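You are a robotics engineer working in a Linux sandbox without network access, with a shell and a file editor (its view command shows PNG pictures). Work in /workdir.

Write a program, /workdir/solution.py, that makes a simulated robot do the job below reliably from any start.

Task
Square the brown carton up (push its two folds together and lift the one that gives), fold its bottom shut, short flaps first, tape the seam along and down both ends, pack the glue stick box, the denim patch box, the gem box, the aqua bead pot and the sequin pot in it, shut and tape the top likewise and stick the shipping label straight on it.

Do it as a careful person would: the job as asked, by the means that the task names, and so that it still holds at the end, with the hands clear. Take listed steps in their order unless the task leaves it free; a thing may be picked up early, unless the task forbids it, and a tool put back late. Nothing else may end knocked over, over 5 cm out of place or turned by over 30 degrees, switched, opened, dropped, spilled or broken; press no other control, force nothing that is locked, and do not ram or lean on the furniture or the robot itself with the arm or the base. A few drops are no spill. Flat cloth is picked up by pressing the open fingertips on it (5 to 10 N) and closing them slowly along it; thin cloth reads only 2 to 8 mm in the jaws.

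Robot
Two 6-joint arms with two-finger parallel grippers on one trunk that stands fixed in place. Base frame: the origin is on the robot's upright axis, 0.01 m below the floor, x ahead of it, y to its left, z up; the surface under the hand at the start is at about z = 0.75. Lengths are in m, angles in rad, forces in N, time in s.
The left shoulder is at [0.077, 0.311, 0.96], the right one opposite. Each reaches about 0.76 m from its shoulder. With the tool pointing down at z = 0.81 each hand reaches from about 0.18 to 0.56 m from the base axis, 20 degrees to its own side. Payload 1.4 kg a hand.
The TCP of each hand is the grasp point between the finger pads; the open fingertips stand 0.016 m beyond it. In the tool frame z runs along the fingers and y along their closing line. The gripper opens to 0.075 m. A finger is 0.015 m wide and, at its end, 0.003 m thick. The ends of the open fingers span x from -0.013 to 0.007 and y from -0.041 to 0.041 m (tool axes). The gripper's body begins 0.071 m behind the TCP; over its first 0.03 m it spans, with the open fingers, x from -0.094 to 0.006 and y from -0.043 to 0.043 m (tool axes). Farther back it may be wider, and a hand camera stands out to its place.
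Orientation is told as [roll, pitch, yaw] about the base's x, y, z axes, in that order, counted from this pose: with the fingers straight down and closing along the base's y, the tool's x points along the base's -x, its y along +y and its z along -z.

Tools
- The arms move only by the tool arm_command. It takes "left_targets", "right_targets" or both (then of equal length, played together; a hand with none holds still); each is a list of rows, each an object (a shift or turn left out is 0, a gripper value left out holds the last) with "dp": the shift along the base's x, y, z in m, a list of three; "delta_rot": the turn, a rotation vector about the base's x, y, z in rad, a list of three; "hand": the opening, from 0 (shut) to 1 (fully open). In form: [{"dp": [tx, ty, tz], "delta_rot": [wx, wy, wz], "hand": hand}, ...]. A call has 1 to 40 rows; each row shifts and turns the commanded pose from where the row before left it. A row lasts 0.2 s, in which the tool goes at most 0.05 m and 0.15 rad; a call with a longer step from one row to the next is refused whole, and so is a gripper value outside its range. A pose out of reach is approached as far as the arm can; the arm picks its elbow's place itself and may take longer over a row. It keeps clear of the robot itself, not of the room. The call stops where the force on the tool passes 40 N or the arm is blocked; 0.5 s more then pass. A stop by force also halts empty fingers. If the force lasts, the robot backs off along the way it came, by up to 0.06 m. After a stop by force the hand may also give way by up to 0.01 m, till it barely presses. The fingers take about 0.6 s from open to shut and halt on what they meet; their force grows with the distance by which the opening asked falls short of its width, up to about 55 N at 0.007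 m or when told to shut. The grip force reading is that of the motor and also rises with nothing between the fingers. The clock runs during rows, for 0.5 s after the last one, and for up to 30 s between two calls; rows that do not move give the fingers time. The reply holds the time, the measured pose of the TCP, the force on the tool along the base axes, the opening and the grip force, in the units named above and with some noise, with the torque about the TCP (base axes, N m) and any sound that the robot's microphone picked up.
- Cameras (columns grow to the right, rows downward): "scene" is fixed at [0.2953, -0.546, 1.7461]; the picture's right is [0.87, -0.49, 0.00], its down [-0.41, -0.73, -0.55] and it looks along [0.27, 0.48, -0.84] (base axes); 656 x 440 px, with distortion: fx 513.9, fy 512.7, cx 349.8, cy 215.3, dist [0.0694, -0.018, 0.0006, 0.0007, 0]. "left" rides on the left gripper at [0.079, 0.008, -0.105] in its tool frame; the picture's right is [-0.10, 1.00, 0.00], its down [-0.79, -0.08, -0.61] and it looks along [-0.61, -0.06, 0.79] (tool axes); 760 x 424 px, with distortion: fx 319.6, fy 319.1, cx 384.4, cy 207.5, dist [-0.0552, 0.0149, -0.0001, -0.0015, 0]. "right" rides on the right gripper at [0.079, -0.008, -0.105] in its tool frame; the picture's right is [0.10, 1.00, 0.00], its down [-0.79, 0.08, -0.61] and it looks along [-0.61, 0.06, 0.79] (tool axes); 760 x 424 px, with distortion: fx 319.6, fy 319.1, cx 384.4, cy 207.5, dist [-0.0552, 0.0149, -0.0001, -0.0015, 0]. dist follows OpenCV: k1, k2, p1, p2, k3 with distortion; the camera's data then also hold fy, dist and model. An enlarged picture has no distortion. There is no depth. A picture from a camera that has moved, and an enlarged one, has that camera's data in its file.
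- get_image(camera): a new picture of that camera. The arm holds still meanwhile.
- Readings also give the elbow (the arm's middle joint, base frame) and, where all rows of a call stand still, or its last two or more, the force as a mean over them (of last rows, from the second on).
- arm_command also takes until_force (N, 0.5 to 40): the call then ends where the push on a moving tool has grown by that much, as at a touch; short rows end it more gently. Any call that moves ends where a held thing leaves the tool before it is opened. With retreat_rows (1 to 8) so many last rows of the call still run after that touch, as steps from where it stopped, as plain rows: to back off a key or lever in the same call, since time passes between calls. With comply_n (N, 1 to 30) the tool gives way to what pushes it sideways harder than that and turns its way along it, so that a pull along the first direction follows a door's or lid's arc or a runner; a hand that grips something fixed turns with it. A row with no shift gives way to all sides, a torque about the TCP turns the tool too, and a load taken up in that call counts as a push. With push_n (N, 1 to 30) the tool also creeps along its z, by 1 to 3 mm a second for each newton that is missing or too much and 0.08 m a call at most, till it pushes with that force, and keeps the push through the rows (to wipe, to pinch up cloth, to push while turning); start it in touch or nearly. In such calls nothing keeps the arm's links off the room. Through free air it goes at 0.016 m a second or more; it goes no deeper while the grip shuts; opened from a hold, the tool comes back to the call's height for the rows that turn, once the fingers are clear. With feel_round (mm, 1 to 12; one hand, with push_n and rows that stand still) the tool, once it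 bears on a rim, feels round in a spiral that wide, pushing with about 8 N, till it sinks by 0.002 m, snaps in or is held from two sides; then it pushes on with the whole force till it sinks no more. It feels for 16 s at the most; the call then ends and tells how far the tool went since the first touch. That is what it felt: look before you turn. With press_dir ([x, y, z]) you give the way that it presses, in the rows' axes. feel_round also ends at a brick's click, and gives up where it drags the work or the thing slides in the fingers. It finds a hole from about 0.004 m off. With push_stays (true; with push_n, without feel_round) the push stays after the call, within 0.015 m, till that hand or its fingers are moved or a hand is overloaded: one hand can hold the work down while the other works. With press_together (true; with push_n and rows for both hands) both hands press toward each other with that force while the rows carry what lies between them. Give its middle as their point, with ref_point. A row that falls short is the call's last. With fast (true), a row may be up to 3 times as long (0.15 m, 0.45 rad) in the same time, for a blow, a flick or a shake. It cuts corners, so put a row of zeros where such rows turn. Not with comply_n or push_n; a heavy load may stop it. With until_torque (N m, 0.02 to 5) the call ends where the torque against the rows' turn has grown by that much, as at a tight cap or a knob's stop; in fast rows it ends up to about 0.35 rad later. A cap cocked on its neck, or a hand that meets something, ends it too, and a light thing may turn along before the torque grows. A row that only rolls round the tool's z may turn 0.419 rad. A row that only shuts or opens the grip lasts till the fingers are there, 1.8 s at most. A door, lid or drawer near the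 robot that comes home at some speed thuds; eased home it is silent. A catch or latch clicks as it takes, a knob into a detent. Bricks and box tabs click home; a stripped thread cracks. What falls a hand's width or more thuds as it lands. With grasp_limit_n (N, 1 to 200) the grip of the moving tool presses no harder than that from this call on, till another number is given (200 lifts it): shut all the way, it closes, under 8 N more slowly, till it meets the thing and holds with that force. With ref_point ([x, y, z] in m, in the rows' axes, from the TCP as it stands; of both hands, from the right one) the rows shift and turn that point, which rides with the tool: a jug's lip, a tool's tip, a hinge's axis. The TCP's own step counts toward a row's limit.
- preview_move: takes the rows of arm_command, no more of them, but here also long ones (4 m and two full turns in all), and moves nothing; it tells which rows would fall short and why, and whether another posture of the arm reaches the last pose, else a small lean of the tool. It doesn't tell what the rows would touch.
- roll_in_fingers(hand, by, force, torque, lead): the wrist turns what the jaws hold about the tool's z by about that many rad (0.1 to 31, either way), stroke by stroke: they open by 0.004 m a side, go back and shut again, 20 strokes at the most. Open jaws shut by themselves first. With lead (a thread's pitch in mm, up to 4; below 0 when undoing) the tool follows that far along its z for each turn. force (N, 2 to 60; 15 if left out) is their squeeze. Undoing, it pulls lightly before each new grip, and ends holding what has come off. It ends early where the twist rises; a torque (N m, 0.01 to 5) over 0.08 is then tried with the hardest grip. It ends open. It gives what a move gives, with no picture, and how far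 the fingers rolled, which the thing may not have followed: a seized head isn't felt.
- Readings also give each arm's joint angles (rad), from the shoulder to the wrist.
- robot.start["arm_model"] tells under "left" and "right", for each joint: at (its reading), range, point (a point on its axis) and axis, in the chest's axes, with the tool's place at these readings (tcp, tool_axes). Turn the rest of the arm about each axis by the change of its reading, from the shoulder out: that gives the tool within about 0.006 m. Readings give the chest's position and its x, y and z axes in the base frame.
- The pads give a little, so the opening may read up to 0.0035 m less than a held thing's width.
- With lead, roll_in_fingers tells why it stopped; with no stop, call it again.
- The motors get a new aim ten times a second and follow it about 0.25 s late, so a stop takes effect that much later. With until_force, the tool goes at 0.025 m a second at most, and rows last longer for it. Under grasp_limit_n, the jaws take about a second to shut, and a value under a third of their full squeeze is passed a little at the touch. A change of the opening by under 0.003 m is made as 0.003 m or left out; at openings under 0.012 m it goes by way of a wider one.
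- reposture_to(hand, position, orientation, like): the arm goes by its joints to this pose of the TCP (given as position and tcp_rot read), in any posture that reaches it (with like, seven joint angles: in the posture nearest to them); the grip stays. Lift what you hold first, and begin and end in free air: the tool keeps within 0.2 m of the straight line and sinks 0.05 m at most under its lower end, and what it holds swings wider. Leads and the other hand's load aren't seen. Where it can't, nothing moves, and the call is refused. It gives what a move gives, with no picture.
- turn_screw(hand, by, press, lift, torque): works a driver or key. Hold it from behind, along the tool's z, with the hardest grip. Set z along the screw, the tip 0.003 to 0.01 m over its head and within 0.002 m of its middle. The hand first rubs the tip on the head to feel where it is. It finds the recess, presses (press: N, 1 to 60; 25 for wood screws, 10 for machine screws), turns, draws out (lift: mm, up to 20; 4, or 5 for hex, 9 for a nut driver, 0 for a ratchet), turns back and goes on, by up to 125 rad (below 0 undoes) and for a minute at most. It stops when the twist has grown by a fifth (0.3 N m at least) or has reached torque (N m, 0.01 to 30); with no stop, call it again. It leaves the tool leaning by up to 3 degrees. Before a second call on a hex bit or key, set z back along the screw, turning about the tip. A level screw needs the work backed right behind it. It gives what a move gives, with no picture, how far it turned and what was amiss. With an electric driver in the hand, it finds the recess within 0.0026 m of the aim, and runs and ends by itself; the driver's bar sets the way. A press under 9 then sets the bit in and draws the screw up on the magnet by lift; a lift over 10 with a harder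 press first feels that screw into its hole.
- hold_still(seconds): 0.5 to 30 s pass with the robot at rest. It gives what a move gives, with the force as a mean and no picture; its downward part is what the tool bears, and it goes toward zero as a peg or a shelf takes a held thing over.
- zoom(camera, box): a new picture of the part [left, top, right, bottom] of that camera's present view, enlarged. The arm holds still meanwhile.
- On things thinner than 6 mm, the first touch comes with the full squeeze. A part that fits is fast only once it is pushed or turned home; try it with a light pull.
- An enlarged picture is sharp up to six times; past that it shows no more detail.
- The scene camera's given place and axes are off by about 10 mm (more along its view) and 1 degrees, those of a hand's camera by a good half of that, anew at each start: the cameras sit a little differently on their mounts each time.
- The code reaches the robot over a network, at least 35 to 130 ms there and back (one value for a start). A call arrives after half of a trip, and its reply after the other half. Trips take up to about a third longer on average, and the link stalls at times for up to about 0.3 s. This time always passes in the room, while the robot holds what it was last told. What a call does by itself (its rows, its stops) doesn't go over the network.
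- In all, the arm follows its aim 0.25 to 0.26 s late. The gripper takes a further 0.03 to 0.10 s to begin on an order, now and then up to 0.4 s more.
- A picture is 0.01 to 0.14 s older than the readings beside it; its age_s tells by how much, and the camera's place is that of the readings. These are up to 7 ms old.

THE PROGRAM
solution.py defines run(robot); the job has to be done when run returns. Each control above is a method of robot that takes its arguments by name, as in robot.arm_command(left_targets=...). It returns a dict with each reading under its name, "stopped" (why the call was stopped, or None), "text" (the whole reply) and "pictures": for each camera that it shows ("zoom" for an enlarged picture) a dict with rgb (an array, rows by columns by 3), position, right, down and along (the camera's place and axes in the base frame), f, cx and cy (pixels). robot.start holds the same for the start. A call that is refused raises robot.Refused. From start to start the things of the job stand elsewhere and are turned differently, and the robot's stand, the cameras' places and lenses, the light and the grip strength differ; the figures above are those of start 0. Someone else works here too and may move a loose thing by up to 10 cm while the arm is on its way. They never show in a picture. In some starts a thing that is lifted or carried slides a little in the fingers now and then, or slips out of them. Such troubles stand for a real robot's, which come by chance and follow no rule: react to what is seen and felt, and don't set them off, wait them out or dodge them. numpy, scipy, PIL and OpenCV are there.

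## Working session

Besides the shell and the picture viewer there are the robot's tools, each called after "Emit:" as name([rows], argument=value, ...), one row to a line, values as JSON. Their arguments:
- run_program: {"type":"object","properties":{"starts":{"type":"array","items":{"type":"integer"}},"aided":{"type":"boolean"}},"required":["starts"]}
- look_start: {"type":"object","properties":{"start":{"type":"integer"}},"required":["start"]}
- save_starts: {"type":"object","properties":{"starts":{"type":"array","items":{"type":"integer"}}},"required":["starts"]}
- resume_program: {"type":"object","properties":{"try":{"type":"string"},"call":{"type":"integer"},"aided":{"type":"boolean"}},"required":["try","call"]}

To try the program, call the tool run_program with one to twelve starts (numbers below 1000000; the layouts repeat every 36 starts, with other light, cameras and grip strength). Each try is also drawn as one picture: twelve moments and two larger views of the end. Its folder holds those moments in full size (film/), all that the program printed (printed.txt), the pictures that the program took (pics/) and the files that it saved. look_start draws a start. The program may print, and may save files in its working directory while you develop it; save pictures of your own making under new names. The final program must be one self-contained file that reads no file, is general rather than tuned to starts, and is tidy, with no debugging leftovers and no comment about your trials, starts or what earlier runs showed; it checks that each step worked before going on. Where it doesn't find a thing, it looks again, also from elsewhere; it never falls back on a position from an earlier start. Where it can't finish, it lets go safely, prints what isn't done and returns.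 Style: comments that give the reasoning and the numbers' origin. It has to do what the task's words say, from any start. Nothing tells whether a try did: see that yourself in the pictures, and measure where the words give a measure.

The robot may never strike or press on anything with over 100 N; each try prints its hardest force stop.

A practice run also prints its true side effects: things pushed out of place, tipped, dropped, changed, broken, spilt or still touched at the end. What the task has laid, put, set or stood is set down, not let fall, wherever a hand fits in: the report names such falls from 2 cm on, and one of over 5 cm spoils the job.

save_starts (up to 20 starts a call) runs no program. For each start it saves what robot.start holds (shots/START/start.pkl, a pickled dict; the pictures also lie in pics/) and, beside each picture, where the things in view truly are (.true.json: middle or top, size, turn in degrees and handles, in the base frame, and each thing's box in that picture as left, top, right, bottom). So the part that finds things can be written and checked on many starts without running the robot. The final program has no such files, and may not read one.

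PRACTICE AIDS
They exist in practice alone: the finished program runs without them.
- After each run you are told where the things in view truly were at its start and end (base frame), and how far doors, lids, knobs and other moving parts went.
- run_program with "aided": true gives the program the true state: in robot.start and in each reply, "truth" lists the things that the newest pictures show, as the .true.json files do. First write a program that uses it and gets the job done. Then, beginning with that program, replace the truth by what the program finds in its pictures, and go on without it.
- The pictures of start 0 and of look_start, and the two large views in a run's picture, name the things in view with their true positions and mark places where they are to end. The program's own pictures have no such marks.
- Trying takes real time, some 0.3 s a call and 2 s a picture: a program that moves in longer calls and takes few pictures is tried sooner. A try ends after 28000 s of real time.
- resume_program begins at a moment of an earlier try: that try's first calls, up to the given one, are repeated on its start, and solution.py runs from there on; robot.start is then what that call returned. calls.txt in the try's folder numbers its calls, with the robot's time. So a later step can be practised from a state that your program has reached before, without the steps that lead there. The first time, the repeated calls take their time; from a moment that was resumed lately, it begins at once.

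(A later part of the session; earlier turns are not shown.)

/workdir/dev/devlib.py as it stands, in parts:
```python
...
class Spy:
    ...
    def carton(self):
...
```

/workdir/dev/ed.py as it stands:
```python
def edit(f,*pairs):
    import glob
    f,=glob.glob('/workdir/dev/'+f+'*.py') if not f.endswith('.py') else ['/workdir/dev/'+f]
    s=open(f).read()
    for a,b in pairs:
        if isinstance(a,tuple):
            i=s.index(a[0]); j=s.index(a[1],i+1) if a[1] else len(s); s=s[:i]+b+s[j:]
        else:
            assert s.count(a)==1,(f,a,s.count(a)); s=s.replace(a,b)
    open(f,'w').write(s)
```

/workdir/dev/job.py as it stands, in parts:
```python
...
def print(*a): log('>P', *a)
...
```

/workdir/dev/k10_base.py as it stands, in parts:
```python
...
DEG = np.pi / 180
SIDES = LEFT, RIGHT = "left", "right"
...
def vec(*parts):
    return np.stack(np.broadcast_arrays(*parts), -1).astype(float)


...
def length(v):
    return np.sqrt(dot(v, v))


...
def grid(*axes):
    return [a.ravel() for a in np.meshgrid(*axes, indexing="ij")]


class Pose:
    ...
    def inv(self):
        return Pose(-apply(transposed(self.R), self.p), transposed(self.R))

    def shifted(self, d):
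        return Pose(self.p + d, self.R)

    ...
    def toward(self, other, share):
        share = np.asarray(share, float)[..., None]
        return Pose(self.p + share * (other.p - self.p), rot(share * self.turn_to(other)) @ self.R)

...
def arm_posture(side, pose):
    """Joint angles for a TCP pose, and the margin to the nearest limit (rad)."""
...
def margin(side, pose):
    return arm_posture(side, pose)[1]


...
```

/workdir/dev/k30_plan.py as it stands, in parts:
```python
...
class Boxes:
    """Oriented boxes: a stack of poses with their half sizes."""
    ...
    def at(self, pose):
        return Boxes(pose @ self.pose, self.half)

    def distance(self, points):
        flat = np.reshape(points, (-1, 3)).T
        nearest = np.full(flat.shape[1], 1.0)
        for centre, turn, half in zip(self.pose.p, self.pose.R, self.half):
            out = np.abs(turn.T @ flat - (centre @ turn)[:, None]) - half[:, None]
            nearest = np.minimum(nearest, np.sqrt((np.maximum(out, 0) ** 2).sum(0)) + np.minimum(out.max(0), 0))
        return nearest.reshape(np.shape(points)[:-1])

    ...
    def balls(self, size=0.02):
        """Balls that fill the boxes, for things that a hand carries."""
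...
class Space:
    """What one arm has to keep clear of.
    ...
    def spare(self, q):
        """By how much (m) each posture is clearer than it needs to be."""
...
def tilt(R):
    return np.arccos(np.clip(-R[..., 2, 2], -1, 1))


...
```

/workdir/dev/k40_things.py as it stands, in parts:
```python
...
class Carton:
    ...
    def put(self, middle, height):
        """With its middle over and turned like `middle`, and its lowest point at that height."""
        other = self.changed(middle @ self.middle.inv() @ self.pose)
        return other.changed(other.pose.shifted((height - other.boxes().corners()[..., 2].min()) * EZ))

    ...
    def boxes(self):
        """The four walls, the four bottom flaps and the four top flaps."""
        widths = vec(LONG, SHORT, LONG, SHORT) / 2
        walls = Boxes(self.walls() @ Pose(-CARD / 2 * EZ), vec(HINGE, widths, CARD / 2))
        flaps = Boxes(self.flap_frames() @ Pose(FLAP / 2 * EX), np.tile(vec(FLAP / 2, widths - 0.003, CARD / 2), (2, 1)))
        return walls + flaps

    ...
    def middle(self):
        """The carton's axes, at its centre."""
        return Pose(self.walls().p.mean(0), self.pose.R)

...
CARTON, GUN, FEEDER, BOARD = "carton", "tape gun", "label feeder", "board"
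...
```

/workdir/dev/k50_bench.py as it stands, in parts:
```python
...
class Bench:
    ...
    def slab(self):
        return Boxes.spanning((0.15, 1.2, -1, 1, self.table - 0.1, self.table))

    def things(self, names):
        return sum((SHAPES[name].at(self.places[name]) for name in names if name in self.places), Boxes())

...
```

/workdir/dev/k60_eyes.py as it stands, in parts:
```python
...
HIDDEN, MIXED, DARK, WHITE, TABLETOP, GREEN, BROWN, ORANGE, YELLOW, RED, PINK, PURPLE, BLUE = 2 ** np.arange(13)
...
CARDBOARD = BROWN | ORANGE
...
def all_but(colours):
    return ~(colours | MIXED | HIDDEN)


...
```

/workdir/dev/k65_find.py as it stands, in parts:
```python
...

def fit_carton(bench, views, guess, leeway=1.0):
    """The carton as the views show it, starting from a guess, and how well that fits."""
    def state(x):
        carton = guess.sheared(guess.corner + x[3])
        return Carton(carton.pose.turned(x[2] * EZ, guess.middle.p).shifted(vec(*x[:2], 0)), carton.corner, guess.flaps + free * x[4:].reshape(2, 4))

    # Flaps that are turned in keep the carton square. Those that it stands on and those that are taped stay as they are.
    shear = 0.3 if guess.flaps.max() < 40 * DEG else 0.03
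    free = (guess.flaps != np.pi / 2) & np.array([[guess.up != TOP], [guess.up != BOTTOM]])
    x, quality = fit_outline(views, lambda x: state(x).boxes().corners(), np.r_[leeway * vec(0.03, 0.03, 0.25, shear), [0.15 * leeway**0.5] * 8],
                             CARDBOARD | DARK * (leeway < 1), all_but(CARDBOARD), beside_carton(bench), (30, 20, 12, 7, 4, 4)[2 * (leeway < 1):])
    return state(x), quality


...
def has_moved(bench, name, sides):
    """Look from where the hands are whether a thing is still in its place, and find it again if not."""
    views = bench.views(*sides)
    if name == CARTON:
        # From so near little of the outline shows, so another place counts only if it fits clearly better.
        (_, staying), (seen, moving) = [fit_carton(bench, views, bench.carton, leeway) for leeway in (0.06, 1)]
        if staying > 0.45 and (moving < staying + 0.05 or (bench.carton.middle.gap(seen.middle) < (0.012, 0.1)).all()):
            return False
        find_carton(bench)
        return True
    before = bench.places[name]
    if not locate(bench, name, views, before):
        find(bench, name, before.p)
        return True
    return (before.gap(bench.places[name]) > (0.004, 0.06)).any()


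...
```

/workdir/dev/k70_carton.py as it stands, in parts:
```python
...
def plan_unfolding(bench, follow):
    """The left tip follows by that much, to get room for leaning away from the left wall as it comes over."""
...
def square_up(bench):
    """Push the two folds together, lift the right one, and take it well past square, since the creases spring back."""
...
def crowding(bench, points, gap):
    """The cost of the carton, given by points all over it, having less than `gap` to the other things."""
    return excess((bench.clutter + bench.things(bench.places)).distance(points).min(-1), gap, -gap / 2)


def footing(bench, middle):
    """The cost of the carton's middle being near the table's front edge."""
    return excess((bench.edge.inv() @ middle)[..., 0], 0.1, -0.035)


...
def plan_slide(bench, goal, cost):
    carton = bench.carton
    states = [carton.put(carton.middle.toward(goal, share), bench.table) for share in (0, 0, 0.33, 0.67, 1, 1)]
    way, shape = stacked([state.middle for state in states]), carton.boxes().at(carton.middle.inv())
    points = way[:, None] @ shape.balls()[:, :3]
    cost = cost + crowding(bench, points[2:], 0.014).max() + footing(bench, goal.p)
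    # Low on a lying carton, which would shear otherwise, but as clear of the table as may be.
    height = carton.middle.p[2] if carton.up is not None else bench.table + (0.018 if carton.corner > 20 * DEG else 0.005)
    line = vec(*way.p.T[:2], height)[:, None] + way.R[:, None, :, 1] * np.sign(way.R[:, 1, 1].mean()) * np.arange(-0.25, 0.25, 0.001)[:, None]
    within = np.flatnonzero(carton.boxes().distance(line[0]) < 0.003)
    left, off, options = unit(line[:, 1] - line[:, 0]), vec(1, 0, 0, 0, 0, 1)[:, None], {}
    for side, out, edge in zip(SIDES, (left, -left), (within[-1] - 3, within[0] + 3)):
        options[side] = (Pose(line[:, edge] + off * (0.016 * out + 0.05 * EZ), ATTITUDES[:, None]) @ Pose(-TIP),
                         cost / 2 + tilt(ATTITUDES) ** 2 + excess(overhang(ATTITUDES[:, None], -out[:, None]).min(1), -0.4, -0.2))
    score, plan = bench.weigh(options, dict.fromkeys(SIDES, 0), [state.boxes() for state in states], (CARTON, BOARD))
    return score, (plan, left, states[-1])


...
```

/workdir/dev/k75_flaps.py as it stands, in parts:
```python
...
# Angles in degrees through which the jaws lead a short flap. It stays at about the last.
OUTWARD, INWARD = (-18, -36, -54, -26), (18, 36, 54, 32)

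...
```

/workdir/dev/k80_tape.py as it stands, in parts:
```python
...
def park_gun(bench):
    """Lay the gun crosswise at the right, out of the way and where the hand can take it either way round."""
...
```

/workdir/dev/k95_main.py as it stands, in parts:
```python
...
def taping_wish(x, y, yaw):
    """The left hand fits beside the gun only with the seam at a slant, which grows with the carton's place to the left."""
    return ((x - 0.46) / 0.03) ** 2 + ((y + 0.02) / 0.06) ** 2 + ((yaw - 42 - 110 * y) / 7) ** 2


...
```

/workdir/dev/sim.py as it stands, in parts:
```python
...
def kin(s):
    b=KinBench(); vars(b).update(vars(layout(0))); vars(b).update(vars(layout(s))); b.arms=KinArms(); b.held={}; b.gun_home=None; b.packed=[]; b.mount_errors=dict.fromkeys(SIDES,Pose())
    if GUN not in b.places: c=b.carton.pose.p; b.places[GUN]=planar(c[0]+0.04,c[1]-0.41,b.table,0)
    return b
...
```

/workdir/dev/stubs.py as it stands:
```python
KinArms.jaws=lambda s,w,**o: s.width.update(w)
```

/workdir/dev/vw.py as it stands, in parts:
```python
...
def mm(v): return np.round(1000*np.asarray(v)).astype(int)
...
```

```bash
cd /workdir; cat > /tmp/e2.py <<'EOF'
exec(open('/workdir/dev/ed.py').read())
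edit('k65',
('guess, leeway=1.0):','guess, leeway=1.0, colours=CARDBOARD):'),
('CARDBOARD | DARK * (leeway < 1), all_but(CARDBOARD),','colours, all_but(colours),'),
('bench.carton, leeway) for','bench.carton, leeway, CARDBOARD | DARK) for'),
('# From so near little of the outline shows, so','# From so near little of the outline shows, much of it in shade, so'))
EOF
python3 /tmp/e2.py; cat dev/S dev/F; timeout 570 dev/S 1,5 0 1 2 3 4 5 7 9 11 12 18 22 28 30 31 33 | cut -c1-230
```

```text
#!/bin/bash
# S first,last layouts...   (two processes)
export OMP_NUM_THREADS=1 OPENBLAS_NUM_THREADS=1; r=$1; shift
echo "$@" | tr ' ' '\n' | xargs -P2 -n1 python3 /workdir/dev/sim.py $r 2>&1 | tee /tmp/sim.txt | sort -n -s
#!/bin/bash
# only the flagged words of a sim output
awk '{s=$1; f=0; for(i=2;i<=NF;i++){ if($i=="FAILED")f=1; if(f||$i~/!/||$i~/^\(/) s=s" "$i}; print s}' ${1:-/tmp/sim.txt} | sed 's/0\./\./g; s/|//g' | sort -n
0 park-tape-gun:0.0 take-tape-gun:0.0 | squar-up:1.9 | carry:0.9 bend-short-flap:2.0 bend-short-flap:1.3 fold-short-flaps:1.4 (0.46,-0.08,35)| fold-long-flap:0.3 shut-long-flap:0.1 shut-long-flap:0.3 (0.46,-0.08,35)| take-tape-gun
1 park-tape-gun:0.0 take-tape-gun:0.0 | slide:22.5! squar-up:1.9 | carry:2.0 bend-short-flap:4.6! bend-short-flap:1.6 fold-short-flaps:1.8 (0.46,-0.02,42)| fold-long-flap:0.3 shut-long-flap:0.1 shut-long-flap:0.3 (0.46,-0.02,42)| 
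2 park-tape-gun:0.0 take-tape-gun:0.0 | squar-up:1.8 | carry:1.2 bend-short-flap:5.3! bend-short-flap:1.9 fold-short-flaps:1.8 (0.46,-0.02,42)| fold-long-flap:0.3 shut-long-flap:0.1 shut-long-flap:0.3 (0.46,-0.02,42)| take-tape-gu
3 park-tape-gun:0.0 take-tape-gun:0.0 | squar-up:1.3 | carry:1.3 bend-short-flap:2.0 bend-short-flap:1.3 fold-short-flaps:1.4 (0.46,-0.08,35)| fold-long-flap:0.3 shut-long-flap:0.1 shut-long-flap:0.3 (0.46,-0.08,35)| take-tape-gun
4 park-tape-gun:0.0 take-tape-gun:0.0 | squar-up:1.9 | carry:1.3 bend-short-flap:1.4 bend-short-flap:1.3 fold-short-flaps:0.4 (0.46,-0.12,28)| fold-long-flap:0.5 shut-long-flap:0.1 shut-long-flap:0.4 (0.46,-0.12,28)| take-tape-gun
5 park-tape-gun:0.0 take-tape-gun:0.0 | squar-up:2.4 | carry:1.1 bend-short-flap:5.3! bend-short-flap:1.9 fold-short-flaps:1.8 (0.46,-0.02,42)| fold-long-flap:0.3 shut-long-flap:0.1 shut-long-flap:0.3 (0.46,-0.02,42)| take-tape-gu
7 park-tape-gun:0.0 take-tape-gun:0.0 | slide:12.3! squar-up:2.0 | carry:1.2 bend-short-flap:4.3! bend-short-flap:1.5 fold-short-flaps:1.8 (0.46,-0.02,42)| fold-long-flap:0.3 shut-long-flap:0.1 shut-long-flap:0.3 (0.46,-0.02,42)| 
9 park-tape-gun:0.0 take-tape-gun:0.0 | squar-up:2.0 | carry:2.3 carry:0.3 bend-short-flap:1.3 bend-short-flap:1.5 fold-short-flaps:0.7 (0.46,-0.06,35)| fold-long-flap:0.3 shut-long-flap:0.1 shut-long-flap:0.3 (0.46,-0.06,35)| tak
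11 park-tape-gun:0.0 take-tape-gun:0.0 | slide:0.0 squar-up:1.2 | carry:1.1 bend-short-flap:3.3 bend-short-flap:1.4 fold-short-flaps:1.8 (0.46,-0.02,42)| fold-long-flap:0.3 shut-long-flap:0.1 shut-long-flap:0.3 (0.46,-0.02,42)| ta
12 park-tape-gun:0.0 take-tape-gun:0.0 | squar-up:1.9 | carry:1.1 bend-short-flap:5.2! bend-short-flap:1.7 fold-short-flaps:1.8 (0.46,-0.02,42)| fold-long-flap:0.3 shut-long-flap:0.1 shut-long-flap:0.3 (0.46,-0.02,42)| take-tape-g
18 park-tape-gun:0.0 take-tape-gun:0.0 | squar-up:1.9 | carry:1.3 bend-short-flap:4.0! bend-short-flap:1.5 fold-short-flaps:1.8 (0.46,-0.02,42)| fold-long-flap:0.3 shut-long-flap:0.1 shut-long-flap:0.3 (0.46,-0.02,42)| take-tape-g
22 park-tape-gun:0.0 take-tape-gun:0.0 | squar-up:1.8 | carry:1.2 bend-short-flap:5.3! bend-short-flap:1.9 fold-short-flaps:1.8 (0.46,-0.02,42)| fold-long-flap:0.3 shut-long-flap:0.1 shut-long-flap:0.3 (0.46,-0.02,42)| take-tape-g
28 park-tape-gun:0.0 take-tape-gun:0.0 | squar-up:2.0 | carry:1.3 bend-short-flap:5.3! bend-short-flap:2.1 fold-short-flaps:1.9 (0.46,-0.02,42)| fold-long-flap:0.3 shut-long-flap:0.1 shut-long-flap:0.3 (0.46,-0.02,42)| take-tape-g
30 park-tape-gun:0.0 take-tape-gun:0.0 | slide:3.9 squar-up:2.6 | carry:0.9 bend-short-flap:2.1 bend-short-flap:1.5 fold-short-flaps:1.2 (0.46,-0.06,35)| fold-long-flap:0.3 shut-long-flap:0.1 shut-long-flap:0.3 (0.46,-0.06,35)| ta
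31 park-tape-gun:0.0 take-tape-gun:0.0 | slide:0.0 squar-up:1.4 | carry:1.1 bend-short-flap:5.3! bend-short-flap:2.0 fold-short-flaps:1.8 (0.46,-0.02,42)| fold-long-flap:0.3 shut-long-flap:0.1 shut-long-flap:0.3 (0.46,-0.02,42)| t
33 park-tape-gun:0.0 take-tape-gun:0.0 | squar-up:1.6 | carry:1.0 bend-short-flap:4.4! bend-short-flap:1.5 fold-short-flaps:1.8 (0.46,-0.02,42)| fold-long-flap:0.3 shut-long-flap:0.1 shut-long-flap:0.3 (0.46,-0.02,42)| take-tape-g
```

```bash
cd /workdir; cat > /tmp/e2.py <<'EOF'
exec(open('/workdir/dev/ed.py').read())
edit('k75',('(18, 36, 54, 32)','(17, 34, 50, 30)'))
edit('k95',('((y + 0.02) / 0.06)','((y + 0.06) / 0.06)'))
EOF
python3 /tmp/e2.py; cat > /tmp/t3.py <<'EOF'
__name__='x'; exec(open('/workdir/dev/sim.py').read())
_ps=plan_slide
def plan_slide(b,goal,cost):
    r=_ps(b,goal,cost); c=b.carton
    states = [c.put(c.middle.toward(goal, share), b.table) for share in (0, 0.33, 0.67, 1)]
    pl=r[1][0]
    print(' from',mm(c.middle.p),round(c.middle.yaw/DEG),'to',mm(goal.p),round(goal.yaw/DEG),'score %.1f'%r[0],'crowd',[mm((b.clutter + b.things(b.places)).distance(s.boxes().balls()[:,:3]).min()) for s in states],'margin',[np.round(margin(k,pl[k]),2) for k in SIDES])
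    for k in SIDES: print('   ',k,mm(pl[k][1].p),mm(Space(k,b.clutter+b.things(set(b.places)-{BOARD})).spare(arm_posture(k,pl[k])[0])),mm(Space(k,Boxes(),b.slab()+b.things([BOARD])).spare(arm_posture(k,pl[k])[0])),round(tilt(pl[k].R[0])/DEG))
    return r
for s in (1,7):
    b=kin(s); OUT=[]; park_gun(b); print([round(plan_unfolding(b,f)[0],1) for f in (0,.04,.08)]); square_up(b); print(OUT)
EOF
python3 /tmp/t3.py
```

```text
[np.float64(14.2), np.float64(5.8), np.float64(5.2)]
 from [393 -23 739] 23 to [400 -40   0] -7 score 22.5 crowd [np.int64(15), np.int64(-6), np.int64(9), np.int64(29)] margin [array([0.72, 0.67, 0.73, 0.76, 0.76, 0.73]), array([0.63, 0.78, 0.79, 0.79, 0.8 , 0.76])]
    left [313 165 754] [33 23 27 26 26 27] [33 28 27 26 26 27] 0
    right [ 473 -210  754] [19  9 25 25 26 29] [25 25 25 25 26 29] 0
 from [393 -23 739] 23 to [396 -32 370] 8 score 23.5 crowd [np.int64(15), np.int64(8), np.int64(-6), np.int64(1)] margin [array([0.9 , 0.95, 1.01, 0.99, 0.95, 0.81]), array([0.51, 0.55, 0.54, 0.53, 0.53, 0.48])]
    left [313 163 754] [29 22 22 21 21 25] [29 22 22 21 21 25] 0
    right [ 473 -210  754] [19 15 25 25 25 27] [25 24 25 25 25 27] 0
['park-tape-gun:0.0', 'take-tape-gun:0.0', 'slide:22.5!', 'squar-up:1.9']
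[np.float64(55.0), np.float64(53.0), np.float64(30.8)]
 from [467  12 739] 59 to [420 -40   0] 0 score 12.3 crowd [np.int64(12), np.int64(-2), np.int64(0), np.int64(26)] margin [array([0.89, 0.98, 0.99, 0.97, 0.84, 0.71]), array([0.45, 0.58, 0.57, 0.52, 0.51, 0.46])]
    left [292 115 753] [27 19 21 21 20 22] [27 19 21 21 20 22] 0
    right [635 -93 751] [25  9  4 25 28 34] [25 26 23 25 28 34] 30
 from [467  12 739] 59 to [444 -14 369] 30 score 14.7 crowd [np.int64(12), np.int64(-1), np.int64(-2), np.int64(-2)] margin [array([0.88, 1.02, 1.01, 1.02, 0.99, 0.85]), array([0.53, 0.58, 0.93, 0.98, 0.99, 0.99])]
    left [292 115 753] [26 19 20 21 21 26] [26 19 20 21 21 26] 0
    right [631 -88 747] [23 25 21  5 19 -1] [23 18 18 18 18 21] 50
['park-tape-gun:0.0', 'take-tape-gun:0.0', 'slide:12.3!', 'squar-up:2.0']
```

```bash
cd /workdir; cat > /tmp/e2.py <<'EOF'
exec(open('/workdir/dev/ed.py').read())
edit('k70',(('    states = [carton.put(carton.middle.toward(goal, share), bench.table) for share in (0, 0, 0.33','    # Low on a lying'),
'''    shares, shape = vec(0, 0, 0.33, 0.67, 1, 1), carton.boxes().at(carton.middle.inv())
    way = carton.middle.toward(carton.put(goal, bench.table).middle, shares)
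    # Its corners swing out as it turns, so it may have to swerve.
    swerves = vec(*grid(*[np.linspace(-0.045, 0.045, 7)] * 2), 0)[:, None] * (shares % 1 > 0)[:, None]
    costs = crowding(bench, way.shifted(swerves)[:, 2:5, None] @ shape.balls(0.03)[:, :3], 0.014).max(1) + 10 * length(swerves[:, 2])
    way, cost = way.shifted(swerves[costs.argmin()]), cost + costs.min() + footing(bench, goal.p)
    states = [carton.put(middle, bench.table) for middle in way]
'''))
EOF
python3 /tmp/e2.py; timeout 570 dev/S 1,5 1 2 5 7 28 30 12 22| sed 's/park-tape-gun:0.0 take-tape-gun:0.0//; s/-short-flaps\?//g; s/-long-flap//g' | cut -c1-230; dev/J "LAST=12" 0; python3 dev/dry.py 2 | tail -3
```

```text
1  | slide:0.2 squar-up:1.9 | carry:2.5 carry:0.3 bend:0.2 bend:0.4 fold:1.2 (0.46,-0.06,35)| fold:0.3 shut:0.1 shut:0.3 (0.46,-0.06,35)| take-tape-gun:0.0 tape-seam:1.1 | T432 cpu16
2  | squar-up:1.8 | carry:2.5 carry:0.3 bend:0.3 bend:0.5 fold:1.2 (0.46,-0.06,35)| fold:0.3 shut:0.1 shut:0.3 (0.46,-0.06,35)| take-tape-gun:0.0 tape-seam:1.1 | T413 cpu12
5  | squar-up:2.4 | carry:1.0 bend:0.5 bend:0.3 fold:1.2 (0.46,-0.06,35)| fold:0.3 shut:0.1 shut:0.3 (0.46,-0.06,35)| take-tape-gun:0.0 tape-seam:1.1 | T414 cpu9
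7  | slide:1.1 squar-up:2.0 | carry:2.5 carry:0.3 bend:0.2 bend:0.4 fold:1.2 (0.46,-0.06,35)| fold:0.3 shut:0.1 shut:0.3 (0.46,-0.06,35)| take-tape-gun:0.0 tape-seam:1.1 | T441 cpu16
12  | squar-up:1.9 | carry:1.0 bend:0.5 bend:0.2 fold:1.2 (0.46,-0.06,35)| fold:0.3 shut:0.1 shut:0.3 (0.46,-0.06,35)| take-tape-gun:0.0 tape-seam:1.1 | T411 cpu9
22  | squar-up:1.8 | carry:2.1 bend:0.5 bend:0.3 fold:1.2 (0.46,-0.06,35)| fold:0.3 shut:0.1 shut:0.3 (0.46,-0.06,35)| take-tape-gun:0.0 tape-seam:1.1 | T411 cpu9
28  | squar-up:2.0 | carry:1.1 bend:1.0 bend:0.4 fold:1.3 (0.46,-0.06,35)| fold:0.3 shut:0.1 shut:0.3 (0.46,-0.06,35)| take-tape-gun:0.0 tape-seam:1.1 | T415 cpu9
30  | slide:3.9 squar-up:2.6 | carry:0.9 bend:0.6 bend:0.4 fold:1.2 (0.46,-0.06,35)| fold:0.3 shut:0.1 shut:0.3 (0.46,-0.06,35)| take-tape-gun:0.0 tape-seam:1.1 | T432 cpu14
>P While finding the things: the carton can't be seen.
> GAVE UP 0
dry calls 408 worst margin (np.float64(0.009), 371, 'right', array([ 0.258, -0.053,  1.143]))
```

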